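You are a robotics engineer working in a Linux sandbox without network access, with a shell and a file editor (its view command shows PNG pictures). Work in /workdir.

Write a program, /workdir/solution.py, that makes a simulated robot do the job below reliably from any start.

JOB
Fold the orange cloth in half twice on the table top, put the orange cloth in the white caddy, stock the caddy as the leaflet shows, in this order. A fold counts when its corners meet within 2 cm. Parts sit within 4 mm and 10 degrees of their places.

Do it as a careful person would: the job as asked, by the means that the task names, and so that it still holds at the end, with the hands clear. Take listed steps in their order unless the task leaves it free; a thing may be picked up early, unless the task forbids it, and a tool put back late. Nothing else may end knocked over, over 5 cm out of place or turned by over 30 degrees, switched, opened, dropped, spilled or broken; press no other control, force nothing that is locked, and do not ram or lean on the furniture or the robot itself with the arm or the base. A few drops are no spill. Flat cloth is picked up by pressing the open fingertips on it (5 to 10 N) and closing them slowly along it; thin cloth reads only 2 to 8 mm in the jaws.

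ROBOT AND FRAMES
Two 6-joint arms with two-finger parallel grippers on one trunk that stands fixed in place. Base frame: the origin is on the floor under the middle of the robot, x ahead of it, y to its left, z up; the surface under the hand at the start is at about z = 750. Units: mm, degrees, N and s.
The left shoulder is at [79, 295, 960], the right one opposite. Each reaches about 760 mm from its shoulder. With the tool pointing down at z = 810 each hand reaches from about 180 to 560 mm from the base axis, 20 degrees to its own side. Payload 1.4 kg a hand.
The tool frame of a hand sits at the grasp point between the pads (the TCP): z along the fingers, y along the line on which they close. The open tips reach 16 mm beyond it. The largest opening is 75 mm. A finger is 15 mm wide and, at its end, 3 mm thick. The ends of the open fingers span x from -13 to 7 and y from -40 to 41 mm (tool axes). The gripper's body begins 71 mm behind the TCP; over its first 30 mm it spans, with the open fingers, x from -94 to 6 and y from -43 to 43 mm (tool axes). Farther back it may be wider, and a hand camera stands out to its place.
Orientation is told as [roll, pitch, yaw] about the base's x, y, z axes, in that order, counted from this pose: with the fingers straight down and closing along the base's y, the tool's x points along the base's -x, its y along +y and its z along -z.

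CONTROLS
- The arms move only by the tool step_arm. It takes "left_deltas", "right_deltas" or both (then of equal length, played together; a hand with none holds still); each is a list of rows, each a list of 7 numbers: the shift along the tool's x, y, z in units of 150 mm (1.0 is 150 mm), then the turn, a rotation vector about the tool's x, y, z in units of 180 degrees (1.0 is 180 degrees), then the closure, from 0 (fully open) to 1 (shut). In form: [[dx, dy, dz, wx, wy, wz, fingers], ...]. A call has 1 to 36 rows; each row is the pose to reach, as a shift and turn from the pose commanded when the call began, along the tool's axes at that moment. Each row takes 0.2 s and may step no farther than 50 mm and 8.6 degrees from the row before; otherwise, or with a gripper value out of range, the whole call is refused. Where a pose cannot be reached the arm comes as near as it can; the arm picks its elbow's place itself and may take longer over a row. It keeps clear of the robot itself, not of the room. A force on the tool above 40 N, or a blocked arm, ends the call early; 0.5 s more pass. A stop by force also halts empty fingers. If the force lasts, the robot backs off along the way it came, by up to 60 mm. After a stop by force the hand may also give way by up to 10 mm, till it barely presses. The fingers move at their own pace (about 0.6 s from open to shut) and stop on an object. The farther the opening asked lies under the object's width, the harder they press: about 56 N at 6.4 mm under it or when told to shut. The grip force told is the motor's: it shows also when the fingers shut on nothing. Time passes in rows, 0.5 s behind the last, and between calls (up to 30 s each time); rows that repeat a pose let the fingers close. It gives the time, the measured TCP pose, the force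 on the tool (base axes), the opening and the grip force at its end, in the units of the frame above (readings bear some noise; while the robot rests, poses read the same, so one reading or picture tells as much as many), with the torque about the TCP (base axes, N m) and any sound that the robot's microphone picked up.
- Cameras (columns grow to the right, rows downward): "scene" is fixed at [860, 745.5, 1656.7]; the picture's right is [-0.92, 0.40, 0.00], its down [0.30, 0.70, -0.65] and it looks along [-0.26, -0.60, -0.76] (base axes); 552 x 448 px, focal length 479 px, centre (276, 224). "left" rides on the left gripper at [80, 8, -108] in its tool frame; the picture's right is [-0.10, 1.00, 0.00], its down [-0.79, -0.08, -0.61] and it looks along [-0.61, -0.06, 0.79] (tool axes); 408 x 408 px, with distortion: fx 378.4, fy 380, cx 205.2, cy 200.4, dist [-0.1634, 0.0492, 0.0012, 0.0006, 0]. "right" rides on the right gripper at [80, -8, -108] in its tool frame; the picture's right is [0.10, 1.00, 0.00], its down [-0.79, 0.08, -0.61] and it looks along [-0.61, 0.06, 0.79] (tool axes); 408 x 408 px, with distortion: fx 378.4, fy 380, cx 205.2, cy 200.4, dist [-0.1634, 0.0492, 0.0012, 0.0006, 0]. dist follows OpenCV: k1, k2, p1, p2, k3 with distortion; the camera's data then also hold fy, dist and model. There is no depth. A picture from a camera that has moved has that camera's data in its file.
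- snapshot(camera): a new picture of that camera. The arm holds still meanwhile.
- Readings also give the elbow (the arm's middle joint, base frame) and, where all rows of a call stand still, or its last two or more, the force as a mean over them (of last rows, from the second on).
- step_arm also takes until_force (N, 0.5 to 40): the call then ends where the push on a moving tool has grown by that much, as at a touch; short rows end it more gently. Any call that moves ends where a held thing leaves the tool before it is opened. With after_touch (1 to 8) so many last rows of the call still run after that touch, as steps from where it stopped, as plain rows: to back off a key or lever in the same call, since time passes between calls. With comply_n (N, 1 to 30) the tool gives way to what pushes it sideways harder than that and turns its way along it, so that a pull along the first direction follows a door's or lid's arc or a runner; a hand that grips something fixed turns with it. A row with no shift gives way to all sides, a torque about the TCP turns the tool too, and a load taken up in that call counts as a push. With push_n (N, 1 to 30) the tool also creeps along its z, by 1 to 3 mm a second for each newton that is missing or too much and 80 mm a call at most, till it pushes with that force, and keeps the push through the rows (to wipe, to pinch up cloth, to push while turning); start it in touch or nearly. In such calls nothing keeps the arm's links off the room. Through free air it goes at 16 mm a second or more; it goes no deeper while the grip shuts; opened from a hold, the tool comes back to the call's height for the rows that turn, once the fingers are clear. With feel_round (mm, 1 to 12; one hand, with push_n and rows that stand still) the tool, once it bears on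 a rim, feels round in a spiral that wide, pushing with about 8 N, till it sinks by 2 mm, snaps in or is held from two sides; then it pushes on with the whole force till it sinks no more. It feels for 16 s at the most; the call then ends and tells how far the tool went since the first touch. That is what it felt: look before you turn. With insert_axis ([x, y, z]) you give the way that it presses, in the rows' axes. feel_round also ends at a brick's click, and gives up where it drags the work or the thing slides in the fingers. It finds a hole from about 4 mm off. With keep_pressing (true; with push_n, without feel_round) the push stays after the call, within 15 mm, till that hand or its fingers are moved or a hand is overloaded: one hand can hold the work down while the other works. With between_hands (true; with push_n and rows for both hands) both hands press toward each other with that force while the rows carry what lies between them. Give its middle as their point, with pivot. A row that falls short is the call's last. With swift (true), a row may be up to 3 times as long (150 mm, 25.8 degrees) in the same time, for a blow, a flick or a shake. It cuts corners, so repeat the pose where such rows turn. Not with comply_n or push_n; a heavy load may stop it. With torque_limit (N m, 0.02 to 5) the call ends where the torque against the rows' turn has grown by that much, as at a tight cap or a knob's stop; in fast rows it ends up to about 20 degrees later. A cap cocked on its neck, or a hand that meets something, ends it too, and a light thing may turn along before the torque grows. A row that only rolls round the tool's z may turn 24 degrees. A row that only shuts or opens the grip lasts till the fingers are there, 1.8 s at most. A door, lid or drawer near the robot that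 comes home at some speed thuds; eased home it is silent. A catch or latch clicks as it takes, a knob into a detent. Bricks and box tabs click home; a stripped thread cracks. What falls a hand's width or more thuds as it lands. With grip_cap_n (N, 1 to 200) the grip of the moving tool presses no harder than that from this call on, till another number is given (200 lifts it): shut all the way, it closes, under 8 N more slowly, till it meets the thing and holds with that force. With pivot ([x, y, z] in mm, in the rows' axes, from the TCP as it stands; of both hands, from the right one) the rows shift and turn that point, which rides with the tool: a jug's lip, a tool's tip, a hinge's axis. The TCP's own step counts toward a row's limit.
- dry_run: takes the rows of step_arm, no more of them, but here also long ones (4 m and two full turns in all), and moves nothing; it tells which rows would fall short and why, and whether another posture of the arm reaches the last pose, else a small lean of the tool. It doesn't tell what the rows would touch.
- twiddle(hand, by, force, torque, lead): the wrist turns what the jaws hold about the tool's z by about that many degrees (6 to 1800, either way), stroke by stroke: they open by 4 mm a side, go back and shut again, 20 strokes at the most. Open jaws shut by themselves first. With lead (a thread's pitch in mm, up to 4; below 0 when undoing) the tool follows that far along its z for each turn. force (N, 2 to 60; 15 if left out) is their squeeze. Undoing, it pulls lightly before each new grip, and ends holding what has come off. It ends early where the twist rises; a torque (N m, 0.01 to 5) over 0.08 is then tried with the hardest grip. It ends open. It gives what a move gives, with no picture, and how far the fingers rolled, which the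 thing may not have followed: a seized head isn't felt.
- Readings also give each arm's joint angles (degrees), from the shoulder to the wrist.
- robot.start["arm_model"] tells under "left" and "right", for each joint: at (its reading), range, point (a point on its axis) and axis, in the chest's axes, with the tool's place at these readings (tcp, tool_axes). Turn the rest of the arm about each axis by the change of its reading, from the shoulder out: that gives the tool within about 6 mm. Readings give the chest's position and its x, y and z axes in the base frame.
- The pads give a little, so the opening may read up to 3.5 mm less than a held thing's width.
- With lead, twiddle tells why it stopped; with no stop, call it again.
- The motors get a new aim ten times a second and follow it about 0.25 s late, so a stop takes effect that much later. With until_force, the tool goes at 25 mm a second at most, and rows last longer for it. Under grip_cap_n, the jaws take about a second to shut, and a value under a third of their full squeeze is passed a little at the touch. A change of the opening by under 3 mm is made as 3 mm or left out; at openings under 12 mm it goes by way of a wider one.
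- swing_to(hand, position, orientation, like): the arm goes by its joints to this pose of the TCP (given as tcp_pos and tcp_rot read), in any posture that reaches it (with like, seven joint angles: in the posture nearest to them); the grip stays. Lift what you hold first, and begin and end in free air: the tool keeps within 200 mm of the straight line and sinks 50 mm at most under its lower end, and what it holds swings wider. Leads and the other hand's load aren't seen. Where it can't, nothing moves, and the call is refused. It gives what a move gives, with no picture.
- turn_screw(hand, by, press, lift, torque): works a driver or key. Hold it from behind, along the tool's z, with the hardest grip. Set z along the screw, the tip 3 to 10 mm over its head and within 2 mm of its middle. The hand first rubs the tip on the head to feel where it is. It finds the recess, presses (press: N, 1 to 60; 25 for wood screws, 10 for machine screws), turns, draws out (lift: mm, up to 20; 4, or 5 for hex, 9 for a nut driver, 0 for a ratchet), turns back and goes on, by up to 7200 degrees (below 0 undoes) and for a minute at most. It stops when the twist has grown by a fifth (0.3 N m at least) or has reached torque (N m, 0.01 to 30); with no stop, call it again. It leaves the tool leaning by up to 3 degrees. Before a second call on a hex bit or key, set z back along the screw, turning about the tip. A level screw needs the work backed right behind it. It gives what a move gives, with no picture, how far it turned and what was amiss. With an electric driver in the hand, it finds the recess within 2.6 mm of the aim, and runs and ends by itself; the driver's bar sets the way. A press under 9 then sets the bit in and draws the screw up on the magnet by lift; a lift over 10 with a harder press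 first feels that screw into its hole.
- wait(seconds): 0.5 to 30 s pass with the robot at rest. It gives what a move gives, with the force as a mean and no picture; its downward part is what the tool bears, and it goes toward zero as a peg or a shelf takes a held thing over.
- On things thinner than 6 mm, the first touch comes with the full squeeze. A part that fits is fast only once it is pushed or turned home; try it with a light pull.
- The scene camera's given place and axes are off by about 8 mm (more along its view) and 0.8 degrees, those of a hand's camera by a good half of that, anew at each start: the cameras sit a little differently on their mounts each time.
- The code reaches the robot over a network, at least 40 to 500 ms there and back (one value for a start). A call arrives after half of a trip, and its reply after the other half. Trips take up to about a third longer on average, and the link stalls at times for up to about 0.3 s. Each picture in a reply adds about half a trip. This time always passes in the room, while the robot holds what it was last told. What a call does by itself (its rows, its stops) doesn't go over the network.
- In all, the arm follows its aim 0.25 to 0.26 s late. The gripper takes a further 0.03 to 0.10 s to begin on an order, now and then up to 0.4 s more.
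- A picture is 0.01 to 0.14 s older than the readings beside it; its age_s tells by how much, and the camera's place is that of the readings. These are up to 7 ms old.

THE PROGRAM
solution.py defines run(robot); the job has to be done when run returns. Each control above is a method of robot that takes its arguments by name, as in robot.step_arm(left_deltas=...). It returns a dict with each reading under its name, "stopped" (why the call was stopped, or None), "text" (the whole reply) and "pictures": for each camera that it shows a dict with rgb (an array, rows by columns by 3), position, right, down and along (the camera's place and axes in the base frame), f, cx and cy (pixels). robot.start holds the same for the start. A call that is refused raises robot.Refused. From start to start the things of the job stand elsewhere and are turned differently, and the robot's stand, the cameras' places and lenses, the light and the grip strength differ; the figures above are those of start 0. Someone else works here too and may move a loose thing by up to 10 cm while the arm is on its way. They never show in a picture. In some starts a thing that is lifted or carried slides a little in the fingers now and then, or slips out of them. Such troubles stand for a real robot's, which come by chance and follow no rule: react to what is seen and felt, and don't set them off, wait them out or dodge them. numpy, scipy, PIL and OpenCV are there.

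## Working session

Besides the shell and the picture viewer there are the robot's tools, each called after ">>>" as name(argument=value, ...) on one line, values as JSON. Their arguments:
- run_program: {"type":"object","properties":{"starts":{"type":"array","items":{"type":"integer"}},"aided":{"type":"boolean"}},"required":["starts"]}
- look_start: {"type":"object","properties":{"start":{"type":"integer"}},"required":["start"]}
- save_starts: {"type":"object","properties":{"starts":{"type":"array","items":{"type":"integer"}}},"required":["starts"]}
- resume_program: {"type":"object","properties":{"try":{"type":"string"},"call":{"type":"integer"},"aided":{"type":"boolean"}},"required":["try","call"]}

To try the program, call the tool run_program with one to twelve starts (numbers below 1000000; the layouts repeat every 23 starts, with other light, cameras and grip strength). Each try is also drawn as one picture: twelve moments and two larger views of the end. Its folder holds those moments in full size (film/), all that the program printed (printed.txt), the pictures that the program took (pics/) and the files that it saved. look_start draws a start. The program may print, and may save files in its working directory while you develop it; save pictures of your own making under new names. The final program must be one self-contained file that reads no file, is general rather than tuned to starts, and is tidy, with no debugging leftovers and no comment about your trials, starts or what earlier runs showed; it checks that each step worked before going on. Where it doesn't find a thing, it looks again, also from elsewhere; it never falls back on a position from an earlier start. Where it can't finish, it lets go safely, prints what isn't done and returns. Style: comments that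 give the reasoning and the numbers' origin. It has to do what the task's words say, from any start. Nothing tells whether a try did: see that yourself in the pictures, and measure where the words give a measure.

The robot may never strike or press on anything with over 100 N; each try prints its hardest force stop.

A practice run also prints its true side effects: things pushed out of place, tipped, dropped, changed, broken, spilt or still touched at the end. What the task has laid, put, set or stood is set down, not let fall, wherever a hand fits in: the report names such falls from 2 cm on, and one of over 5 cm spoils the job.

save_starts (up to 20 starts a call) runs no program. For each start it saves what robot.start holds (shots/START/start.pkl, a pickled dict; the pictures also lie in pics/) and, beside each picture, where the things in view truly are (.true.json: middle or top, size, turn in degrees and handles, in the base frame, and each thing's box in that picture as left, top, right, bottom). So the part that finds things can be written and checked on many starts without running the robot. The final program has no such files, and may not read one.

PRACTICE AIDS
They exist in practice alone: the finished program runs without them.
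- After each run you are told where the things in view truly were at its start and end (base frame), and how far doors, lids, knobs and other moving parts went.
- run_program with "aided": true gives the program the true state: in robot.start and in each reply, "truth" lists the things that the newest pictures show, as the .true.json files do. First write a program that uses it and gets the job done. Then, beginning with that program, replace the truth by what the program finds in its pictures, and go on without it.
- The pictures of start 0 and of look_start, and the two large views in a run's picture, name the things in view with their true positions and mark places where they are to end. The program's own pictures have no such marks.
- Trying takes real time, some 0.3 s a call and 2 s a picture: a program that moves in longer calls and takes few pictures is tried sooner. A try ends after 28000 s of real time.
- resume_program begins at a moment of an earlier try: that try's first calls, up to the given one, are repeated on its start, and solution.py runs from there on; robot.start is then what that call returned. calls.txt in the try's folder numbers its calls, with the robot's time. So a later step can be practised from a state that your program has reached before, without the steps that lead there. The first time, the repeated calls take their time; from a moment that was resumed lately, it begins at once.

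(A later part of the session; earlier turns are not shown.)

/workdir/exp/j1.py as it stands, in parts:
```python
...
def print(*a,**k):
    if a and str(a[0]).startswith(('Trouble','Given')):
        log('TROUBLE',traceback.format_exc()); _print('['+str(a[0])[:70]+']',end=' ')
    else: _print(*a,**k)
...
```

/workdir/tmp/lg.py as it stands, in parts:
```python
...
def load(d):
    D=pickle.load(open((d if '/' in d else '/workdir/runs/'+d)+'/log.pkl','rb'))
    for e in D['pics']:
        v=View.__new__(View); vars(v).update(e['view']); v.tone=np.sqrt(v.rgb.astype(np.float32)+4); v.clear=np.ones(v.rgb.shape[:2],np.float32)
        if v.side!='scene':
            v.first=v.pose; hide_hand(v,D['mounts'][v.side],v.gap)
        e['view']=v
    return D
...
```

```bash
cd /workdir; cat src/65_kit.py
```

```text
# ------------------------------------------------------------------ handling the parts

SEEN = 0.27    # a part that is there shows 0.35 to 0.9 of its edges, a wrong guess under 0.25
# Tool axes: the place on the pads where a part's axis is to lie. A lying part is taken nearer to the
# fingertips, which then stay off the table.
PAD, PAD_END = vec(-3, 0, 0), vec(0, 0, 8)
# Heights at which a part is gripped: on its straight flank, with the fingertips just above a hole's rim.
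GRIP_HEIGHTS = {"spray": 58, "refill bottle": 57, "water bottle": 57, "funnel": 62, "brush": 62}
SEARCHED = 285    # mm from the table's edge: the strip in which the things of the job stand
CLOTH_END = 500    # the cloth, and the hands that slide it, stay to the left of this
CLOTH_WORK = vec(538, 70)    # a camera at the cloth's right corner would touch a bottle that stands within this
# More room is wanted at a free place, if it can be had: the two arms disagree by some mm on where
# things stand, and a flat hand skids as it sets a bottle down.
SPARES = (6, 3, 0)
NO_LOAD = np.zeros((0, 4))


class Cramped(Trouble):
    """No hand has the room to take a part."""


class Crowded(Trouble):
    """No free place is known for a part."""


class Awkward(Trouble):
    """A part cannot be brought to its goal as it is held."""


def backed(pose, distance):
    return pose[0] - distance * pose[1][..., 2], pose[1]


def stands(pose):
    return pose[1][2, 2] > 0.9


class Kit:
    """Finds the five parts, and carries them."""

    def __init__(self, survey):
        self.survey, self.room, self.arms = survey, survey.room, list(survey.arms.values())
        self.parts = [Part(name) for name in OUTLINES]
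        self.views, self.seated = [], []
        self.level = np.zeros((0, 3))    # places where a bottle can stand
        self.cloth_to_fold = True
        self.arm = self.part = self.hold = None    # who carries what, and its pose in the hand

    def note(self, part, pose):
        part.pose = pose
        self.room.things.pop(part.name, None)
        if pose is not None:
            self.room.things[part.name] = part.balls()

    def others(self, part):
        return [other for other in self.parts if other is not part and other.pose is not None]

    def balls(self):
        return np.vstack([NO_LOAD, *[part.balls() for part in self.others(None)]])

    def check(self, part, view, pose, slack=10):
        """The pose near a guess at which a part rests, and the share of its edges that the picture shows."""
        pose = part.resting(pose[0], pose[1][:, 2])
        spread = (slack, slack, 3, 0.5, 0.5) if stands(pose) else (slack, 3, slack, 0.8, 12)
        pose, share = part.fit(view, pose, spread, self.others(part), (HOLE_DEPTH + 1) * (stands(pose) and part.slim))
        if share > SEEN:
            self.see_level(part, view, pose)
        # One picture tells the distance poorly: the part is where the sight meets its resting height.
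        rest, sight = part.resting(pose[0], pose[1][:, 2]), unit(carried(pose, part.length / 2 * Z) - view.pose[0])
        return shifted(rest, at_height(sight, 0) * (rest[0] - pose[0])[2] / sight[2] * (sight[2] < -0.4)), share

    def see_level(self, part, view, pose):
        """Notes whether a part rests on the brown table, on the cloth or on the grey board."""
        if stands(pose):
            points = pose[0] + (part.radii[0] + 5) * toward(np.arange(0, 360, 15))
        else:
            points = carried(pose, grid(vec(-1, 1) * (part.radius + 4), [0], np.linspace(0, 60, 12)))
        points[:, 2] = TABLE_Z + BOARD / 2
        seen = view.shows(view.project(points)) & (view.pose[0][2] > TABLE_Z + 0.4 * norm(points - view.pose[0]))
        for one, place in [(part, pose), *[(other, other.pose) for other in self.others(part)]]:
            seen &= ~one.covers(points, view.pose[0], place)
        if seen.sum() > 3:
            brown = pick(cv2.GaussianBlur(warmth(view), (0, 0), 1.0), view.project(points[seen]))
            part.level = np.median(np.select([brown < 0.6, brown < 4.2], [BOARD, 0], 3.5))

    def recognise(self, part, views):
        """A part's likeliest pose in the pictures, or None, and whether two of them agree on it."""
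        places = self.room.at(*grid(np.arange(-250, TABLE_END, 4), np.arange(-8, SEARCHED + 10, 4)).T)
        places = places[np.any([view.shows(view.project(places + 40 * Z)) for view in views], 0)]
        best = (SEEN + 0.05, None, False)
        for lying in (False, True):
            part.level = BOARD / 2
            guess = part.search(views, places, lying)
            fits = sorted((self.check(part, view, guess, 5) for view in views), key=lambda fit: -fit[1])[:2]
            shares = [share for _, share in fits if share >= 0] or [0]
            if np.mean(shares) > best[0] and self.room.local(carried(fits[0][0], part.length / 2 * Z))[1] < SEARCHED + 10:
                agreed = len(shares) == 2 and shares[1] > 0.7 * SEEN
                best = np.mean(shares), blend(fits[0][0], fits[1][0], 0.5 * agreed), agreed
                if best[0] > 0.6:
                    break
        return best[1:]

    def find(self, parts, x=520):
        """Looks along the table, first around x, until these parts are found."""
        for part in parts:
            self.note(part, None)
        # An unknown part may stand anywhere.
        self.room.boxes["unknown"] = [box(self.room.frame, (-600, TABLE_END), (0, 900), (0, 125))]
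        areas = [self.room.at(*grid((middle - 125, middle + 125), (10, 250), (40,)).T) for middle in
                 np.minimum(x + vec(0, 0, 0, -150, -150, 100, 100, -350, -350, -550, -550), TABLE_END - 110)]
        self.views, hinted = [], None
        while areas and len(self.views) < 16 and any(part.pose is None for part in parts):
            # What one picture alone has shown is looked at next, but not twice running.
            hinted = None if hinted is None else carried(hinted, grid((-40, 40), (-40, 40), (0, 100)))
            area = areas.pop(0) if hinted is None else hinted
            for arm in sorted(self.arms, key=lambda arm: norm(area.mean(0) - TURRET[arm.side])):
                pose = self.survey.vantage(arm, area, 380 if hinted is None else 320, self.views[-2:])
                if pose is not None:
                    self.room.travel(arm, pose, ("unknown",) * bool(fingertips(arm)[2] < TABLE_Z + 125), FULL_GAP)
                    self.views.append(self.survey.picture(arm))
                    break
            followed, hinted = hinted is not None, None
            for part in parts:
                if part.pose is None and len(self.views) >= 2:
                    pose, agreed = self.recognise(part, self.views[-4:])
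                    self.note(part, pose if agreed else None)
                    hinted = hinted if agreed or followed or pose is None else pose
        del self.room.boxes["unknown"]
        if any(part.pose is None for part in parts):
            raise Trouble("not found: " + ", ".join(part.name for part in parts if part.pose is None))
        self.see_places()

    def begin(self):
        # Behind the strip stand other things: low ones first, then sprayers and a carton, and on the
        # left the leaflet.
        frame, brush = self.room.frame, self.parts[-1]
        self.room.boxes["behind"] = [box(frame, (190, TABLE_END), (SEARCHED, 900), (0, 75)),
                                     box(frame, (190, TABLE_END), (400, 900), (0, 135)),
                                     box(frame, (-600, 190), (370, 900), (0, 300))]
        self.find(self.parts)
        if brush.upright:    # it stands near the right end of a block, which may be turned by 15 degrees
            self.room.boxes["holder"] = [box((at_height(brush.pose[0], TABLE_Z), frame[1]), (-96, 30), (-35, 35), (0, 38))]

    def ratings(self, arm, poses, gap, part, up, back, spare=0):
        """How ill each of many poses suits the hand, together with the ways `up` from it and `back` to where
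        it looks with open fingers; inf where it cannot be."""
        costs = np.full(len(poses[0]), np.inf)
        rooms = joint_room(arm.joints(poses))
        tried = np.flatnonzero(rooms.min(1) > 3)
        poses, but = chosen(poses, tried), (part.name, self.room.other(arm).side)
        misfits = np.hstack([self.room.misfits(arm, pose, width, but, 10 + spare) for pose, width in
                             ((poses, gap), (shifted(poses, up * Z), gap), (backed(poses, back), min(gap + 20, FULL_GAP)))])
        cramped = (np.maximum(25 - rooms[tried], 0) ** 2).sum(1) / 400
        tips = body(arm, poses, gap)[:, :TIP_BALLS]
        fits = (misfits.max(1, initial=0) < 2) & ((tips[..., 2] - tips[..., 3]).min(1, initial=np.inf) > TABLE_Z + 3)
        costs[tried] = np.where(fits, (misfits ** 2).sum(1) / 3 + cramped, np.inf)
        return costs

    def opening(self, part):
        return 2 * part.radius + 18

    def reach_in(self, part, height):
        """How far the hand goes forward from where it looks to where it grips."""
        return part.length - height + 32 if part.upright else 65

    def plan(self, part, goals, heights, spare=0):
        """The arm, the grip (as a pose of the hand in the part's frame) and the one of the goals that best
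        let the part be taken and set down; or None."""
        # Tilts count from the part's length. The camera sees a held part and its hole best when the
        # hand leans a little; a part that stays lying is best taken from above.
        if stands(goals[0]):
            tilts, azimuths = np.arange(-65, 66, 13 if part.upright else 5), np.arange(0, 360, 9)
            awkward = ((tilts - 15) / 40) ** 2
        else:
            tilts, azimuths = np.r_[-130:-49:5, 50:131:5], np.r_[72:109:4.5, 252:289:4.5]
            awkward = ((abs(tilts) - 90) / 40) ** 2
        grips = grid(heights, tilts, azimuths)
        local = placed(grips[:, :1] * Z, tool(grips[:, 2], grips[:, 1]), PAD if part.upright else PAD_END)
        best, way_in = (np.inf, None), self.reach_in(part, min(heights))
        for arm in self.arms:
            taking = self.ratings(arm, compose(part.pose, local), self.opening(part), part, 45, way_in).reshape(-1, len(azimuths))
            useful = np.flatnonzero(np.repeat(np.isfinite(taking.min(1)), len(azimuths)))
            for rank, goal in enumerate(goals if len(useful) else ()):
                setting = np.full(len(grips), np.inf)
                setting[useful] = self.ratings(arm, compose(goal, chosen(local, useful)), self.opening(part) - 6, part,
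                                               70 if part.upright else 45, way_in, spare)
                setting = setting.reshape(taking.shape)
                costs = (taking + (setting.min(1, keepdims=True) if stands(goal) else setting)).ravel()
                costs += np.interp(grips[:, 1], tilts, awkward) + 0.3 * rank
                if costs.min() < best[0]:
                    best = costs.min(), (arm, chosen(local, costs.argmin()), goal)
        return best[1]

    def take(self, part, goals, heights, spares=(0,)):
        """Grips a part and lifts it. Returns the one of the goals that it is to go to."""
        least = SEEN
        for _ in range(6):
            plan = next(filter(None, (self.plan(part, goals, heights, spare) for spare in spares)), None)
            if plan is None:
                raise Cramped(f"no hand can take the {part.name} and set it down")
            arm, local, goal = plan
            way_in, before = self.reach_in(part, local[0][2]), part.pose
            self.room.travel(arm, backed(compose(before, local), way_in), (), min(self.opening(part) + 20, FULL_GAP))
            pose, share = self.check(part, self.survey.picture(arm), before)
            if share < least:
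                self.find([part], self.room.local(before[0])[0])
                if apart(before, part.pose)[0] < 20:    # it is there, but shows little from where the hand comes
                    least /= 2
                continue
            self.note(part, pose)
            if apart(before, pose)[0] > 15:
                continue
            grasp = compose(pose, local)
            if not arm.move(backed(grasp, way_in - 10), backed(grasp, 18), speed=110, opening=self.opening(part)):
                arm.move(grasp, speed=50)
                arm.settle(grasp, 2.5, 1)
                grip({arm: [0] * 3}, grip_cap_n=45)
                if -7 < arm.gap - 2 * part.radius < 1.5:    # the pads give, and the spray is thinner beside its label
                    # The pads have centred the part between them; its x axis is taken along theirs.
                    place, axes = relative(arm.pose, pose)
                    axis, start = unit(axes[:, 2] * vec(1, 0, 1)), arm.pose
                    if not arm.move(shifted(start, 12 * Z), shifted(start, 45 * Z), speed=60, free=False):
                        if part.upright and not part.slim:
                            self.level = np.vstack([self.level, pose[0]])
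                        self.note(part, None)
                        self.arm, self.part = arm, part
                        self.holding((place * vec(1, 0, 1), np.c_[np.cross(Y, axis), Y, axis]))
                        return goal
                    arm.move(shifted(arm.pose, -6 * Z), speed=30, free=False)    # it slid out: let it stand again
                grip({arm: [self.opening(part)] * 2})
            arm.move(backed(arm.pose, way_in), speed=100)
        raise Trouble(f"the {part.name} could not be gripped")

    def holding(self, hold):
        self.hold = hold
        self.arm.load = NO_LOAD if hold is None else self.part.balls(hold)
        if hold is None:
            self.arm = self.part = None

    @property
    def held(self):
        return compose(self.arm.pose, self.hold)

    def in_hand(self, view, felt=False):
        """Corrects the held part's pose by a picture. Returns whether the part was seen. Its depth in
        the grip is kept unless it has clearly slid; if that depth was `felt`, it is kept anyway."""
        part, arm = self.part, self.arm
        others = self.others(part)
        pose, height = self.held, norm(self.hold[0])
        if part.slim:
            likeness(view, pale=True)    # its thin end takes on the white of the caddy below
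            pose, share = part.fit(view, part.swung(view, pose, height), (1, 1.5, 0.8, 1, 1), others)
        else:
            pose, share = part.fit(view, pose, (8, 1.5, 0.8, 1, 5), others)
        if not felt and part.radius > 10:
            slid, slid_share = part.fit(view, pose, (4, 1.5, 10, 1, 4), others)
            if slid_share > share and norm(slid[0] - pose[0]) > 8:
                pose, share = slid, slid_share
        if 0 <= share < SEEN:
            guesses = [compose(arm.pose, compose((np.zeros(3), about(Y, tilt)), compose(self.hold, (-slide * Z, np.eye(3)))))
                       for slide, tilt in grid((0, 20, 40), (0, 15, -15))]
            other, other_share = max((part.fit(view, guess, (8, 1.5, 10, 1, 8), others) for guess in guesses),
                                     key=lambda fit: fit[1])
            if other_share > share + 0.15:
                pose, share = other, other_share
        if share > 0.6 * SEEN:
            self.holding(relative(arm.pose, part.swung(view, pose, height) if part.slim else pose))
        return share > 0.6 * SEEN

    def settings(self, foot):
        """The hand's poses all around that stand the held part on `foot`, and how ill each suits it."""
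        arm = self.arm
        poses = compose((foot, about(Z, np.arange(0, 360, 3.0))), inverted(self.hold))
        arm.load = NO_LOAD
        but = (self.room.other(arm).side,)
        costs = sum(self.room.strain(arm, pose, self.opening(self.part) - 6, but)
                    for pose in (poses, backed(poses, 50), shifted(poses, 50 * Z))) / 3
        self.holding(self.hold)
        # The camera is to see the foot past the other parts.
        eyes = compose(poses, self.survey.mounts[arm.side])[0][:, None]
        sights = (foot + HOLE_DEPTH * Z + unit(eyes - foot) * np.arange(20, 120, 10)[:, None]) @ np.eye(3, 4)
        costs += 0.7 * (clearance(sights, np.vstack([self.balls(), np.zeros(4)])).min(1) < 4)
        return poses, costs + (np.maximum(25 - joint_room(arm.joints(poses)), 0) ** 2).sum(1) / 400

    def setting(self, foot, like=None):
        """The hand's pose that stands the held part on `foot`, turned as it suits best or as in `like`."""
        if like is not None:
            return compose((foot, about(Z, heading(like[1] @ self.hold[1][:, 1]) - 90)), inverted(self.hold))
        poses, costs = self.settings(foot)
        if costs.min() > 60:
            raise Awkward(f"the hand cannot set the {self.part.name} down as it holds it")
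        return chosen(poses, costs.argmin())

    def release(self):
        """Opens the fingers where the part rests, draws back and takes a picture of it."""
        arm, part = self.arm, self.part
        arm.relax()
        pose, height = self.held, norm(self.hold[0])
        grip({arm: [arm.gap + 6, self.opening(part) - 6]})
        self.holding(None)
        self.note(part, part.resting(pose[0], pose[1][:, 2]))
        start = arm.pose
        arm.move(backed(start, 15), backed(start, 35), speed=70)
        back, wider = backed(start, self.reach_in(part, height)), min(self.opening(part) + 14, FULL_GAP)
        roomy = self.room.air(body(arm, blend(start, back, 0.8), wider), (part.name,)).min() > 8
        arm.move(back, speed=110, opening=wider if roomy else None)
        return self.survey.picture(arm)

    def see_places(self):
        """Notes the places well to the right of the cloth where the pictures show only board or only wood."""
        spots = self.room.at(*grid(np.arange(490, TABLE_END - 25, 10), np.arange(40, 250, 10), (2,)).T)
        disc = np.vstack([radius * toward(np.arange(0, 360, 20)) for radius in (9, 18, 27)])
        plain, grey = np.zeros((2, len(spots)))
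        for view in self.views:
            view = view.without(self.balls())
            seen = view.project(spots[:, None] + disc)
            brown = pick(cv2.GaussianBlur(warmth(view), (0, 0), 1.5), seen)
            even = (abs(brown + 0.4) < 1.2).all(1) | (abs(brown - 3.3) < 2.2).all(1)
            plain += np.where(even, 1, -1) * view.shows(seen).all(1)
            grey += (0.6 - brown.mean(1)) * (even & view.shows(seen).all(1))
        spots[:, 2] = TABLE_Z + BOARD * (grey > 0)
        self.level = np.unique(np.vstack([self.level, spots[plain > 0]]).round(), axis=0)

    def seek_places(self):
        """Looks at the table's right end from a new side, with an empty hand."""
        area = self.room.at(*grid((550, TABLE_END - 15), (20, 240)).T)
        arm = min((arm for arm in self.arms if arm is not self.arm), key=lambda arm: norm(area.mean(0) - TURRET[arm.side]))
        self.views.append(self.survey.look(arm, area, 340, earlier=self.views[-3:]))
        self.see_places()

    def cloth_is_gone(self):
        """Where its right edge lay, the table is bare and level."""
        self.cloth_to_fold = False
        self.level = np.vstack([self.level, self.room.at(385, np.arange(40, 250, 10))])

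    def free_spots(self, part):
        """Up to eight level places for a part, as poses, with the most room around them."""
        air = self.room.air(np.c_[self.level + 35 * Z, np.full(len(self.level), 18)], ("table", part.name))
        places = self.room.local(self.level)[:, :2]
        air[(places < CLOTH_WORK + 30).all(1) & self.cloth_to_fold] = 0
        rating = np.minimum(air, 50) - abs(places[:, 0] - 540) / 20
        spots = []
        for index in np.argsort(-rating):
            if air[index] > 8 and all(norm(self.level[index] - other) > 28 for other in spots):
                spots.append(self.level[index])
        if not spots:
            raise Crowded("there is no free place to stand a bottle")
        return [(spot, np.eye(3)) for spot in spots[:8]]

    def clear(self, part):
        """Stands a bottle on a free place, if it lies or is in the way of the work on the cloth."""
        if self.part is None:
            if part.pose is None:
                self.find([part])
            if part.upright and (self.room.local(part.pose[0])[:2] > CLOTH_WORK).any():
                return
        goals = self.free_spots(part)
        if self.part is None:
            heights = GRIP_HEIGHTS[part.name] - (vec(0) if part.upright else vec(5, 17))
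            for spare in SPARES:
                if not part.upright and self.plan(part, goals, heights, spare) is None:
                    with suppress(Cramped):
                        self.lay_out(part, lambda: self.plan(part, self.free_spots(part), heights, spare))
                    goals = self.free_spots(part)
            goals = [self.take(part, goals, heights, SPARES)]
        self.set_down(goals)

    def lay_out(self, part, suits):
        """Moves a lying part to where a hand can take it aslant, as `suits` tells for the place noted."""
        start, middle = part.pose, part.length / 2 * Z
        flanks = [height for height in (14, 27, 40, 47, 54) if np.interp(height, part.heights, part.radii) > part.radius - 2.5]
        here = self.room.local(carried(start, middle))[:2]
        for x, y in ((330, 130), (260, 100), (650, 170), (530, 90), (70, 90), here):
            goals = []
            for angle in range(0, 360, 30):
                goal = placed(self.room.at(x, y, part.radius + 2), along(toward(angle)), middle)
                self.note(part, goal)
                if self.room.air(part.balls(), (part.name, "table")).min() > 5 and suits():
                    goals.append(goal)
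            self.note(part, start)
            if goals and self.plan(part, goals, flanks):
                break
        else:
            raise Cramped(f"no hand can take the lying {part.name}")
        goal = self.take(part, goals, flanks)
        spin = about(Z, heading(goal[1][:, 2]) - heading(self.held[1][:, 2]))
        pose = placed(carried(goal, middle), spin @ self.arm.pose[1], carried(self.hold, middle))
        self.room.travel(self.arm, shifted(pose, 35 * Z), speed=170)
        self.arm.move(shifted(pose, 10 * Z), shifted(pose, -5 * Z), speed=30, free=False)
        pose, share = self.check(part, self.release(), part.pose)
        self.note(part, pose)

    def make_room(self, part):
        """Sets the nearest standing bottle farther away from a part."""
        def distance(pose):
            return norm((pose[0] - part.pose[0])[:2])

        for other in sorted(self.others(part), key=lambda other: distance(other.pose)):
            if other.upright and not other.slim and other not in self.seated:
                goals = [goal for goal in self.free_spots(other) if distance(goal) > distance(other.pose) + 20]
                goals.sort(key=distance, reverse=True)
                if goals and self.plan(other, goals, (GRIP_HEIGHTS[other.name],)):
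                    return self.set_down([self.take(other, goals, (GRIP_HEIGHTS[other.name],))])
        raise Trouble(f"no room can be made around the {part.name}")

    def set_down(self, goals):
        """Stands the held part on the one of these free places that suits the hand best."""
        arm, part = self.arm, self.part
        foot = min((goal[0] for goal in goals), key=lambda foot: self.settings(foot)[1].min())
        pose, part.level = self.setting(foot), foot[2] - TABLE_Z
        self.room.travel(arm, shifted(pose, 40 * Z), speed=170)
        arm.move(shifted(pose, 25 * Z), speed=60)
        self.in_hand(self.survey.picture(arm))
        pose = self.setting(foot, pose)
        if arm.move(shifted(pose, 12 * Z), shifted(pose, -7 * Z), speed=25, free=False) and (arm.pose[0] - pose[0])[2] > 5:
            self.level = self.level[norm(self.level - foot) > 40]
            raise Trouble(f"the hand cannot come down there with the {part.name}")
        pose, share = self.check(part, self.release(), part.pose)
        self.note(part, pose if share > SEEN else None)
        if share < SEEN:
            raise Trouble(f"the {part.name} does not stand")

    def after_trouble(self):
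        """Finds out whether a carried part is still in the hand, and empties a hand that has lost it."""
        if self.views:    # a search was broken off
            self.room.boxes.pop("unknown", None)
        arm = self.arm
        if arm is not None and (arm.gap < 5 or not self.in_hand(self.survey.picture(arm))):
            self.holding(None)
        for arm in self.arms:
            if arm is not self.arm and arm.opening < arm.gap - 2:
                grip({arm: [min(arm.gap + 14, FULL_GAP)] * 2})
                arm.move(backed(arm.pose, 40), speed=80)
```

View /workdir/runs/080_start2760/film.png

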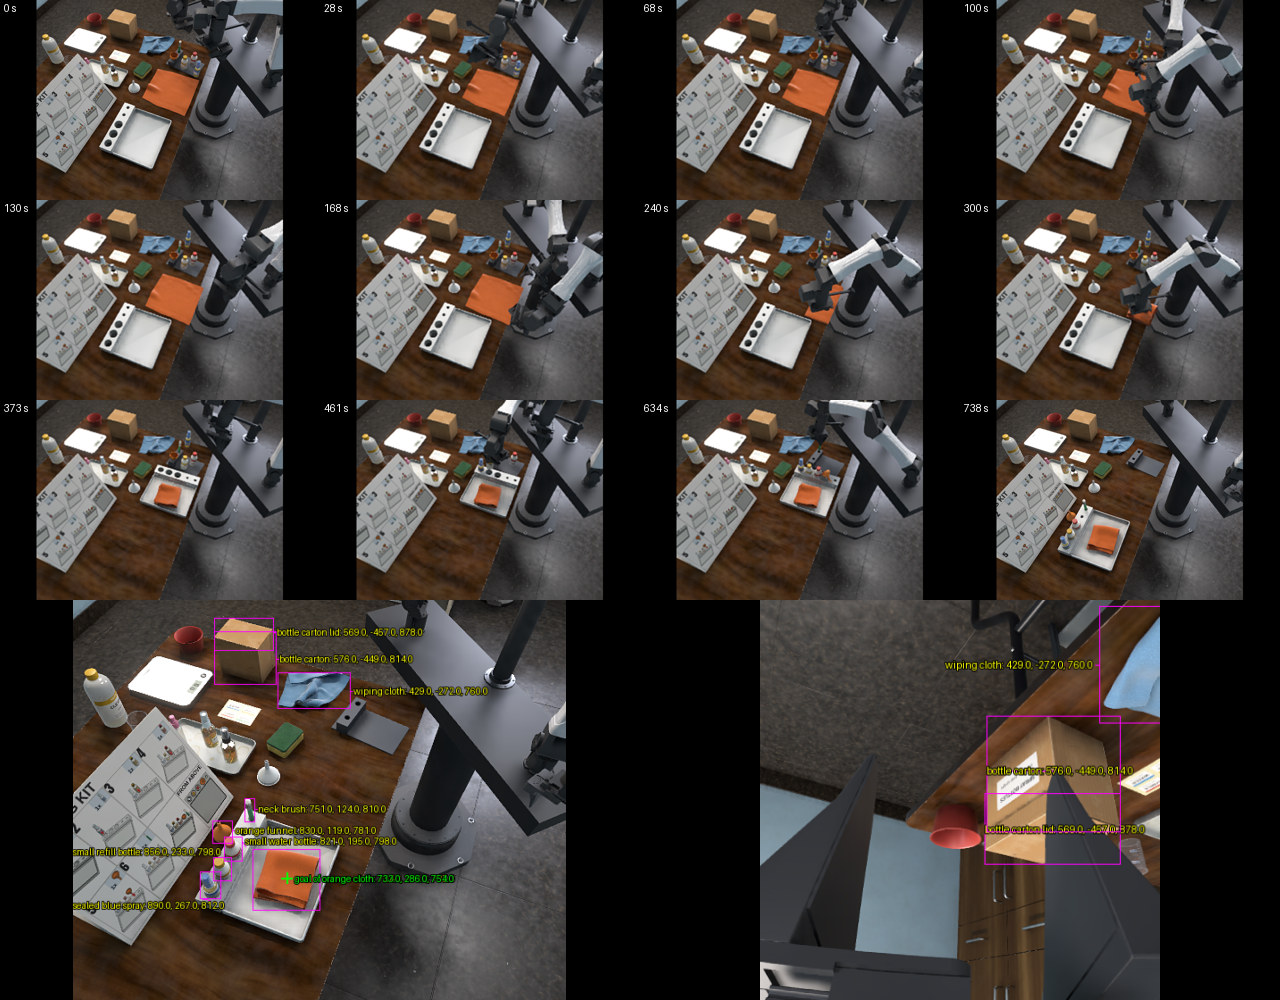

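View /workdir/runs/080_start2769/film.png

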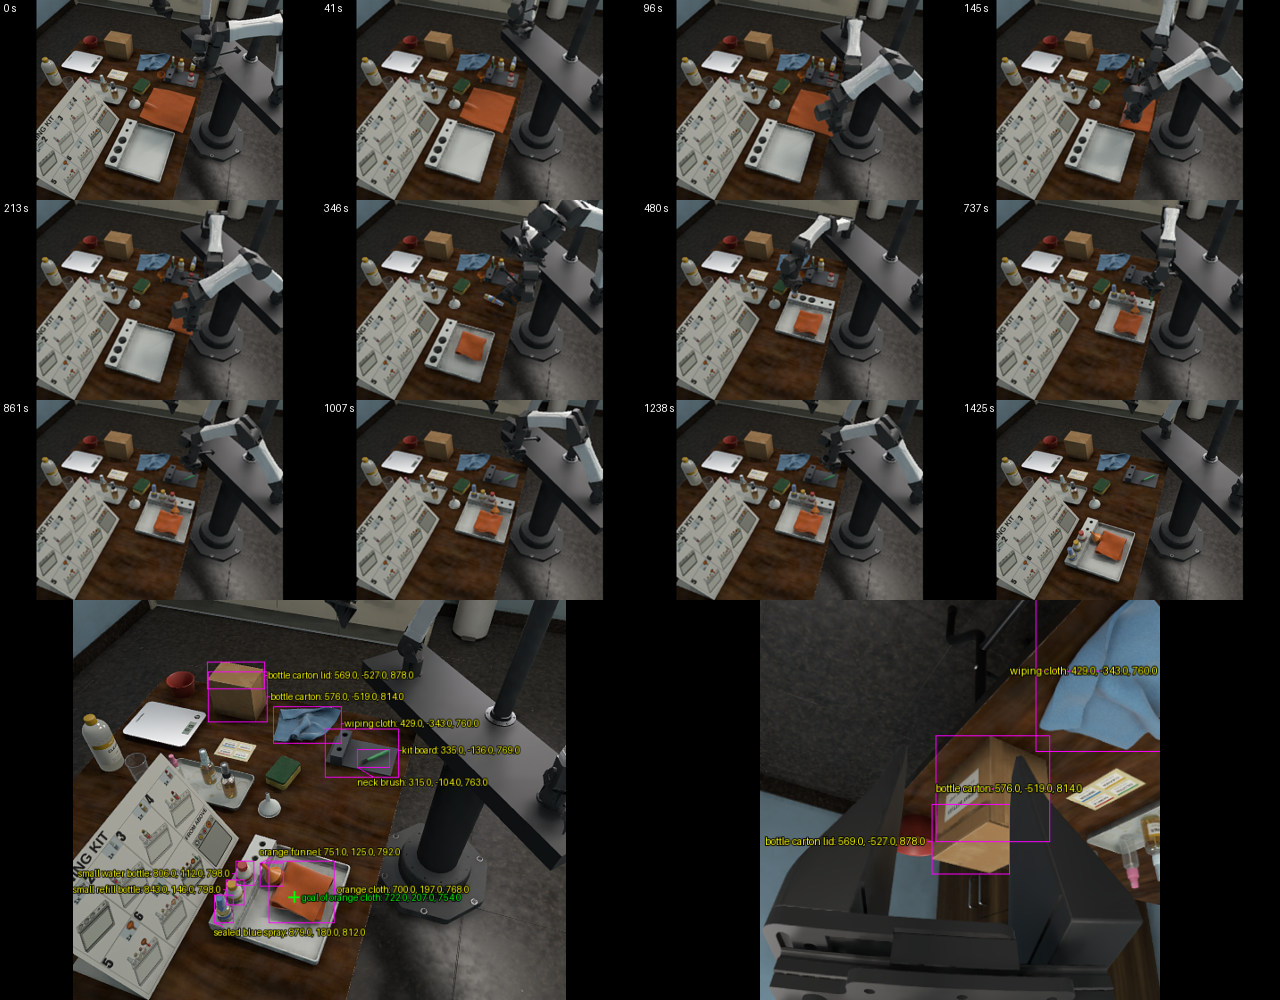

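```bash
cd /workdir; cat mont.py | head -30; for s in 2760 2769; do echo == $s; ls runs/080_start$s | tr '\n' ' '; ls runs/080_start$s/pics/*.png | sed 's/.*\///' | tr '\n' ' '; echo; done; sed -n 1,3p runs/080_start2760/calls.txt; cat tmp/replay.py | head -60
```

```text
import sys, cv2, numpy as np
def mont(files, out, cols=3, scale=1.0, labels=None):
    ims=[cv2.imread(f) if isinstance(f,str) else f for f in files]
    ims=[cv2.resize(i,None,fx=scale,fy=scale,interpolation=cv2.INTER_CUBIC if scale>1 else cv2.INTER_AREA) for i in ims]
    h=max(i.shape[0] for i in ims); w=max(i.shape[1] for i in ims)
    rows=(len(ims)+cols-1)//cols
    M=np.zeros((rows*h,cols*w,3),np.uint8)
    for k,i in enumerate(ims):
        r,c=divmod(k,cols); M[r*h:r*h+i.shape[0],c*w:c*w+i.shape[1]]=i
        l=labels[k] if labels else (files[k][-24:] if isinstance(files[k],str) else str(k))
        cv2.putText(M,str(l),(c*w+4,r*h+14),0,0.45,(0,255,255),1)
    cv2.imwrite(out,M)
if __name__=='__main__':
    mont(sys.argv[4:],sys.argv[1],int(sys.argv[2]),float(sys.argv[3]))
== 2760
calls.txt film film.png pics printed.txt solution.py 000_left.png 000_right.png 000_scene.png 003_scene.png 005_left.png 008_left.png 010_left.png 013_left.png 017_right.png 020_right.png 022_right.png 025_right.png 027_right.png 030_right.png 039_right.png 047_right.png 051_left.png 054_left.png 060_left.png 061_right.png 076_left.png 079_left.png 083_left.png 084_right.png 096_left.png 100_left.png 101_right.png 112_left.png 113_right.png 120_left.png 123_left.png 125_left.png 129_left.png 130_right.png 138_left.png 140_left.png 149_left.png 155_left.png 157_left.png 159_left.png 161_left.png 169_left.png 171_left.png 183_left.png 185_left.png 187_left.png 201_left.png 203_right.png 209_right.png 211_right.png 228_right.png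 245_right.png 247_right.png 254_right.png 256_right.png 277_right.png 280_right.png 287_right.png 289_right.png 295_right.png 306_right.png 309_left.png 315_left.png 317_left.png 325_left.png 337_left.png 339_left.png 341_left.png 343_left.png 350_left.png 352_left.png 364_left.png 384_left.png 387_left.png 389_left.png 401_left.png 
== 2769
calls.txt film film.png pics printed.txt solution.py 000_left.png 000_right.png 000_scene.png 003_scene.png 005_left.png 008_left.png 011_left.png 013_left.png 017_right.png 020_right.png 022_right.png 024_right.png 027_right.png 031_left.png 036_left.png 037_right.png 049_left.png 056_left.png 057_right.png 071_left.png 075_left.png 076_right.png 087_left.png 088_right.png 090_left.png 091_right.png 100_left.png 102_left.png 106_left.png 107_right.png 119_left.png 123_left.png 124_right.png 133_left.png 135_left.png 144_left.png 149_left.png 152_left.png 154_left.png 156_left.png 168_left.png 170_right.png 182_right.png 185_right.png 194_right.png 201_right.png 204_left.png 216_left.png 219_right.png 227_right.png 229_right.png 233_right.png 249_right.png 262_right.png 268_right.png 272_right.png 278_right.png 280_right.png 282_right.png 289_right.png 296_right.png 307_right.png 311_left.png 317_left.png 319_left.png 323_left.png 332_left.png 334_left.png 340_left.png 342_left.png 355_left.png 368_left.png 380_left.png 383_right.png 391_right.png 393_right.png 396_right.png 398_right.png 404_right.png 406_right.png 408_right.png 410_right.png 411_right.png 415_right.png 417_right.png 420_right.png 422_left.png 424_left.png 426_right.png 434_right.png 437_right.png 445_right.png 453_right.png 457_right.png 458_right.png 461_right.png 468_right.png 471_left.png 478_left.png 485_left.png 492_left.png 501_left.png 508_left.png 515_left.png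 522_left.png 530_left.png 537_left.png 544_left.png 551_left.png 558_left.png 566_left.png 573_left.png 581_left.png 588_left.png 595_left.png 603_left.png 610_left.png 617_left.png 624_left.png 631_left.png 639_left.png 646_left.png 653_left.png 660_left.png 667_left.png 675_left.png 682_left.png 689_left.png 696_left.png 703_left.png 710_left.png 718_left.png 725_left.png 732_left.png 739_left.png 747_left.png 755_left.png 764_left.png 771_left.png 778_left.png 785_left.png 792_left.png 799_left.png 806_left.png 814_left.png 821_left.png 829_left.png 836_left.png 843_left.png 850_left.png 857_left.png 865_left.png 872_left.png 879_left.png 887_left.png 894_left.png 901_left.png 908_left.png 920_left.png 922_left.png 924_left.png 936_left.png 938_left.png 
1 1.7 s swing_to
2 3.5 s swing_to
3 3.8 s snapshot
import pickle,sys,json,os,glob,numpy as np
from PIL import Image
G={}; exec(compile(open('/workdir/tmp/lib.py').read(),'/workdir/tmp/lib.py','exec'),G)
run=sys.argv[1]; n=int(run.split('start')[1])
def pic(f):
    d=json.load(open(f[:-4]+'.json')); d['rgb']=np.array(Image.open(f).convert('RGB')); return d
class R:
    class Refused(Exception): pass
    def __init__(s):
        s.start=pickle.load(open(f'/workdir/shots/{n%23}/start.pkl','rb'))
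        s.m={h:G['stated_mount'](s,h) for h in ('left','right')}
        s.files=[f for f in sorted(glob.glob(f'/workdir/runs/{run}/pics/*.png')) if '/000_' not in f]
        s.c={}; s.t=0; s.gap={h:75. for h in s.m}
        s.start['pictures']={h:pic(f'/workdir/runs/{run}/pics/000_{h}.png') for h in ('left','right','scene')}
        for h in s.m: s.setp(h,s.start['pictures'][h])
        s.start=s.rep()
    def setp(s,h,p):
        c=(np.array(p['position']),np.array([p['right'],p['down'],p['along']]).T); s.c[h]=G['compose'](c,G['inverted'](s.m[h]))
    def rep(s):
        r=dict(s.start); r['stopped']=None; r['text']=''; r['pictures']=dict(r['pictures'])
        for h,(p,A) in s.c.items():
            r[h+'_tcp_pos']=p.tolist(); r[h+'_tcp_rot']=G['to_rpy'](A).tolist(); r[h+'_finger_gap']=max(s.gap[h],3)
        return r
    def step_arm(s,**k):
        for h in s.c:
            if h+'_deltas' in k:
                d=np.array(k[h+'_deltas']); p,A=s.c[h]; s.c[h]=(p+A@d[-1,:3]*150,A@G['turn'](d[-1,3:6]*180)); s.gap[h]=75*(1-d[-1,6])
        return s.rep()
    def swing_to(s,hand,position,orientation): s.c[hand]=(np.array(position),G['from_rpy'](orientation)); return s.rep()
    def snapshot(s,camera):
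        f=next(f for f in s.files if camera in f); s.files.remove(f); p=pic(f)
        if camera in s.m: s.setp(camera,p)
        r=s.rep(); r['pictures'][camera]=p; return r
r=R(); job=G['Job'](r); job.survey.begin(); job.kit.begin(); kit=job.kit; room=job.room
for p in kit.parts: print(p.name,room.local(p.pose[0]).round(),p.upright)
L=room.local(kit.level).round().astype(int)
for y in range(250,30,-10): print('%3d'%y,''.join('#' if ((abs(L[:,0]-x)<5)&(abs(L[:,1]-y)<5)).any() else '.' for x in range(490,700,10)))
if len(sys.argv)>2: exec(open(sys.argv[2]).read())
```

```bash
cd /workdir; sed -n 225,300p runs/080_start2760/calls.txt | cut -c1-200; cat src/60_parts.py | head -150
```

```text
225 479.0 s step_arm
226 480.9 s step_arm
227 482.7 s step_arm
228 484.6 s step_arm
229 486.5 s step_arm
230 488.4 s step_arm
231 490.6 s step_arm
232 493.0 s step_arm
233 494.1 s step_arm
234 495.3 s step_arm
235 497.0 s step_arm
236 498.5 s step_arm
237 498.7 s snapshot
238 501.9 s step_arm
239 506.4 s step_arm
240 506.7 s snapshot
241 508.4 s step_arm
242 510.0 s step_arm
243 511.9 s step_arm
244 513.9 s step_arm
245 518.3 s step_arm
246 518.5 s snapshot
247 520.5 s step_arm
248 520.7 s snapshot
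249 522.7 s step_arm
250 524.8 s step_arm
251 526.8 s step_arm
252 528.8 s step_arm
253 530.3 s step_arm
254 530.5 s snapshot
255 532.6 s step_arm
256 534.7 s step_arm
257 536.4 s step_arm
258 538.4 s step_arm
259 540.4 s step_arm
260 541.5 s step_arm
261 543.0 s step_arm
262 544.8 s step_arm
263 546.5 s step_arm
264 546.8 s snapshot
265 552.2 s step_arm
266 556.6 s step_arm
267 556.8 s snapshot
268 558.1 s step_arm
269 559.6 s step_arm
270 561.6 s step_arm
271 563.6 s step_arm
272 567.8 s step_arm
273 568.1 s snapshot
274 569.8 s step_arm
275 570.1 s snapshot
276 572.7 s step_arm
277 574.6 s step_arm
278 576.8 s step_arm
279 579.5 s step_arm
280 582.5 s step_arm
281 584.4 s step_arm
282 584.6 s snapshot
283 586.5 s step_arm
284 588.3 s step_arm
285 590.2 s step_arm
286 592.2 s step_arm
287 594.7 s step_arm
288 597.5 s step_arm
289 598.6 s step_arm
290 600.2 s step_arm
291 602.0 s step_arm
292 603.1 s step_arm
293 603.5 s snapshot
294 607.6 s step_arm
295 608.0 s snapshot
296 610.9 s step_arm
297 611.1 s snapshot
298 625.6 s step_arm
299 625.9 s snapshot
300 627.8 s step_arm


# ------------------------------------------------------------------ seeing the parts

# The parts' colours by the range of their hue, their least saturation and their least chroma (of 255).
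# The funnel's amber lies just between the cloth (hue 19) and the wood (hue 26, but dull and dark).
HUES = {"yellow": (35, 60, 0.45, 20), "red": (348, 369, 0.45, 20), "blue": (200, 233, 0.25, 12),
        "green": (120, 168, 0.3, 10), "amber": (20.3, 32, 0.66, 48)}
COLOURS = [*HUES, "white"]
BOARD = 6.0    # the height of the grey board on which most parts stand


def bottle(colour):
    return [(0, 16.3, "white"), (2, 18, "white"), (18.5, 18, colour), (21.4, 18, "white"), (41.7, 18, colour),
            (51, 18, "white"), (58, 18, "white"), (73.5, 10, None), (74.2, 11.2, colour), (89, 11.2, colour)]


# The parts in the leaflet's order, which is also that of the holes. All are round. Their outlines
# were measured in their pictures: (height, radius, colour from there up).
OUTLINES = {
    "spray": [(1, 13.3, "yellow"), (17, 13.3, None), (17, 15.5, "blue"), (20, 15.5, "white"), (41.2, 15.5, "blue"),
              (51.2, 15.5, None), (51.2, 13.3, "yellow"), (62, 13.3, None), (70, 11, "blue"), (88, 11, None),
              (92, 7, "blue"), (112, 7, None), (116, 7, None)],
    "refill bottle": bottle("yellow"),
    "water bottle": bottle("red"),
    "funnel": [(0, 4, "amber"), (31.5, 5, "amber"), (51, 23, "amber"), (62, 23, "amber")],
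    "brush": [(0, 6.2, "green"), (33, 6.2, "green"), (70, 6.2, "green"), (78, 4.5, None), (79, 6.5, None),
              (113, 6.5, None)]}


def ramp(value, middle, width):
    return np.clip((value - middle) / width + 0.5, 0, 1)


def likeness(view, pale=False):
    """How well each pixel fits each colour, from 0 to 1. What is `pale` has a quarter less saturation."""
    if pale or not hasattr(view, "likeness"):
        hue, saturation, value = cv2.split(cv2.cvtColor(cv2.GaussianBlur(view.tone ** 2, (0, 0), 0.7), cv2.COLOR_RGB2HSV))
        view.likeness = {name: ramp(-abs(wrap(hue - (low + high) / 2)), (low - high) / 2, (high - low) / 5)
                         * ramp(saturation, least * (1 - pale / 4), 0.12) * ramp(saturation * value, chroma, chroma / 2)
                         for name, (low, high, least, chroma) in HUES.items()}
        view.likeness["white"] = ramp(-saturation, -0.27, 0.12) * ramp(value, 70, 100)
    return view.likeness


def along(axis):
    """Axes whose z is `axis`."""
    side = unit(np.cross(np.where(abs(axis[..., 2:]) > 0.9, Y, -Z), axis))
    return np.stack([side, np.cross(axis, side), axis], -1)


class Part:
    """A part's shape, and its pose: that of the middle of its foot, with z along its length."""

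    def __init__(self, name):
        self.name, self.pose = name, None
        self.level = BOARD / 2    # the height of what it rests on
        *sizes, self.colours = zip(*OUTLINES[name])
        self.heights, self.radii = np.array(sizes, float)
        self.length, self.radius = self.heights[-1], self.radii.max()
        self.slim = self.radii[0] < 10    # it stands only in a hole, or barely
        self.bands = [(*self.heights[i:i + 2], *self.radii[i:i + 2], colour)
                      for i, colour in enumerate(self.colours[:-1]) if colour]

    @property
    def upright(self):
        return self.pose[1][2, 2] > 0.9

    def resting(self, place, axis):
        """The pose, standing or lying, in which the part rests at a place with its length about along `axis`."""
        if axis[..., 2].max() > 0.7:
            return at_height(place, TABLE_Z + self.level), along(Z + 0 * axis)
        # Lying, a slim part's foot and its widest place touch the table.
        low = self.radii[0] if self.slim else self.radius
        rise = np.arctan2(self.radius - low, self.heights[self.radii.argmax()])
        return at_height(place, TABLE_Z + self.level + low), along(toward(heading(axis)) * np.cos(rise) + np.sin(rise) * Z)

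    def radius_at(self, height):
        return np.interp(height, self.heights, self.radii, 0, 0)

    def balls(self, pose=None):
        heights = np.linspace(8, self.length - 8, 9)
        radii = np.max([self.radius_at(heights + step) for step in (-6, 0, 6)], 0)
        return np.c_[carried(pose or self.pose, np.outer(heights, Z)), np.maximum(radii, 10) + 1]

    def hides(self, points, eye):
        """Whether the part stands between the eye and points, all in its own frame."""
        way = points[:, None] + unit(eye - points)[:, None] * np.geomspace(2, 200, 40)[:, None]
        return (norm(way[..., :2]) < self.radius_at(way[..., 2]) - 0.4).any(1)

    def covers(self, points, eye, pose=None):
        """The same in the base frame."""
        place, axes = pose or self.pose
        return self.hides((points - place) @ axes, (eye - place) @ axes)

    def match(self, view, feet, axes, sunk):
        """For many feet and directions of the length: the summed evidence of the colours, and its weight."""
        sight = unit(view.pose[0] - feet - axes * self.length / 2)
        side = np.cross(axes, sight)
        sideways, endways = norm(side), np.maximum((axes * sight).sum(1), 0)
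        side = unit(side)
        frames = np.stack([np.cross(side, axes), side, axes], 1)    # x faces the camera
        # Probes on each colour, and beside it where that colour is not to be.
        probes = []
        for low, high, r_low, r_high, colour in (band for band in self.bands if band[1] > sunk):
            n = int((high - low) / 12) + 1
            for share in (np.arange(n) + 0.5) / n:
                height, radius = low + share * (high - low), r_low + share * (r_high - r_low)
                size = sideways * min(high - low, 10) * (0.3 if colour == "white" else 1)
                probes.append((radius * toward(vec(-45, 0, 45)) + height * Z, colour, size, 1))
                if colour != "white" and radius > self.radii[-1] - 3:
                    probes.append(((radius + 4) * toward(vec(-90, 90)) + height * Z, colour, size, -0.7))
        if self.colours[-1]:
            radius, top = self.radii[-1], self.length * Z
            probes.append((0.7 * radius * toward(np.arange(0, 360, 60)) + top, self.colours[-1], endways * radius, 1))
            probes.append(((radius + 4) * toward(np.arange(80, 281, 40)) + top, self.colours[-1], endways * radius, -0.7))
        total, weight = 0, 0
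        for points, colour, size, sign in probes:
            spots = view.project(feet[:, None] + points @ frames)
            counts = view.shows(spots) * size[:, None]
            total += sign * (counts * pick(likeness(view)[colour], spots)).sum(1)
            weight += max(sign, 0) * counts.sum(1)
        return total, weight

    def edges(self, eye):
        """Points where the part's colours end as seen from `eye` in its frame, the unit vectors that
        lead out of the colour there, and the colours' numbers."""
        points, outward, colours = [], [], []
        azimuth, ring = heading(eye), toward(np.arange(0, 360, 15))
        for low, high, r_low, r_high, colour in self.bands:
            slope = (r_high - r_low) / (high - low)
            heights = np.linspace(low, high, int((high - low) / 4) + 2)[:-1] + min(2, (high - low) / 2)
            radii = r_low + slope * (heights - low)
            cosine = (r_low + slope * (eye[2] - low)) / norm(eye[:2])    # where the sight grazes the band
            for out in toward(azimuth + np.degrees(np.arccos(cosine)) * vec(1, -1)) if abs(cosine) < 1 else ():
                points.append(np.outer(radii, out) + np.outer(heights, Z))
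                outward.append(np.tile(unit(out - slope * Z), (len(heights), 1)))
            for height, radius, way in ((low, r_low, -1), (high, r_high, 1)):
                p = radius * ring + height * Z
                sight = unit(eye - p)
                front = (sight * (ring - slope * Z)).sum(1) > 0
                end = height in self.heights[[0, -1]]
                # An end face has the band's colour, so its rim shows where just one of the two is seen.
                seen = front != (way * sight[:, 2] > 0) if end else front & (
                    [c for a, b, *_, c in self.bands if (b, a)[way > 0] == height] != [colour])
                normal = unit(np.cross(np.cross(Z, ring), sight))
                inside = np.where(front[:, None], -way * (Z + slope * ring), -ring)
                points.append(p[seen])
                outward.append((-np.sign((normal * inside).sum(1))[:, None] * normal)[seen])
            colours += [COLOURS.index(colour)] * (sum(map(len, points)) - len(colours))
```

```bash
cd /workdir; P=runs/080_start2760/pics; python mont.py tmp/m1.png 4 0.9 $P/277_right.png $P/280_right.png $P/287_right.png $P/289_right.png $P/295_right.png $P/306_right.png $P/309_left.png $P/315_left.png; ls $P/*.png | wc -l; python - <<'E'
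import json
for s,L in ((2760,'254 256 277 280 287 289 295 306'),(2769,'391 393 396 398 404 406 408 410 411 415 417 420')):
  for n in L.split():
    d=json.load(open(f'runs/080_start{s}/pics/{n}_right.json')); print(s,n,[round(x) for x in d['position']],[round(x,2) for x in d['along']],{k:v for k,v in d.items() if k not in('position','along','right','down','dist','f','fy','cx','cy','model')})
E
grep -n snapshot runs/080_start2760/calls.txt | tail -28 | tr '\n' ' '; P=runs/080_start2769/pics; python mont.py tmp/m2.png 5 0.75 $P/{262,268,272,278,280,282,289,296,307}_right.png $P/{311,317,319,323,332,334,340,342,355,368,380}_left.png;  python mont.py tmp/m3.png 5 0.75 $P/{383,391,393,396,398,404,406,408,410,411,415,417,420}_right.png $P/{422,424}_left.png $P/{426,434,437,445,453,457,458,461,468}_right.png $P/478_left.png
```

```text
76
2760 254 [486, -87, 988] [-0.25, 0.6, -0.76] {'age_s': 0.025}
2760 256 [483, -80, 970] [-0.24, 0.57, -0.79] {'age_s': 0.047}
2760 277 [483, -82, 992] [-0.22, 0.57, -0.79] {'age_s': 0.041}
2760 280 [204, -39, 990] [0.6, 0.1, -0.79] {'age_s': 0.033}
2760 287 [455, -50, 992] [-0.28, 0.58, -0.76] {'age_s': 0.034}
2760 289 [450, -43, 963] [-0.29, 0.55, -0.79] {'age_s': 0.053}
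2760 295 [453, -39, 969] [-0.26, 0.57, -0.78] {'age_s': 0.049}
2760 306 [448, -42, 996] [-0.24, 0.59, -0.77] {'age_s': 0.037}
2769 391 [305, -171, 911] [0.88, 0.07, -0.47] {'age_s': 0.109}
2769 393 [202, -120, 1131] [0.63, 0.06, -0.77] {'age_s': 0.123}
2769 396 [370, -252, 1128] [-0.11, 0.61, -0.79] {'age_s': 0.133}
2769 398 [345, -138, 949] [0.65, 0.17, -0.74] {'age_s': 0.128}
2769 404 [307, 45, 876] [0.99, 0.07, 0.11] {'age_s': 0.133}
2769 406 [238, 77, 846] [0.94, -0.07, 0.33] {'age_s': 0.127}
2769 408 [190, 6, 1256] [0.75, -0.03, -0.66] {'age_s': 0.108}
2769 410 [292, 44, 887] [1.0, 0.07, 0.06] {'age_s': 0.113}
2769 411 [292, 44, 886] [1.0, 0.07, 0.06] {'age_s': 0.11}
2769 415 [231, -95, 1132] [0.63, 0.06, -0.78] {'age_s': 0.108}
2769 417 [304, -281, 1084] [0.28, 0.75, -0.61] {'age_s': 0.11}
2769 420 [414, -295, 1081] [-0.14, 0.78, -0.61] {'age_s': 0.109}
174:174 388.0 s snapshot 176:176 390.1 s snapshot 191:191 417.0 s snapshot 207:207 444.5 s snapshot 209:209 447.9 s snapshot 215:215 461.7 s snapshot 217:217 463.9 s snapshot 237:237 498.7 s snapshot 240:240 506.7 s snapshot 246:246 518.5 s snapshot 248:248 520.7 s snapshot 254:254 530.5 s snapshot 264:264 546.8 s snapshot 267:267 556.8 s snapshot 273:273 568.1 s snapshot 275:275 570.1 s snapshot 282:282 584.6 s snapshot 293:293 603.5 s snapshot 295:295 608.0 s snapshot 297:297 611.1 s snapshot 299:299 625.9 s snapshot 305:305 636.4 s snapshot 307:307 638.4 s snapshot 319:319 658.3 s snapshot 338:338 690.8 s snapshot 340:340 704.4 s snapshot 342:342 707.7 s snapshot 354:354 734.5 s snapshot 
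```

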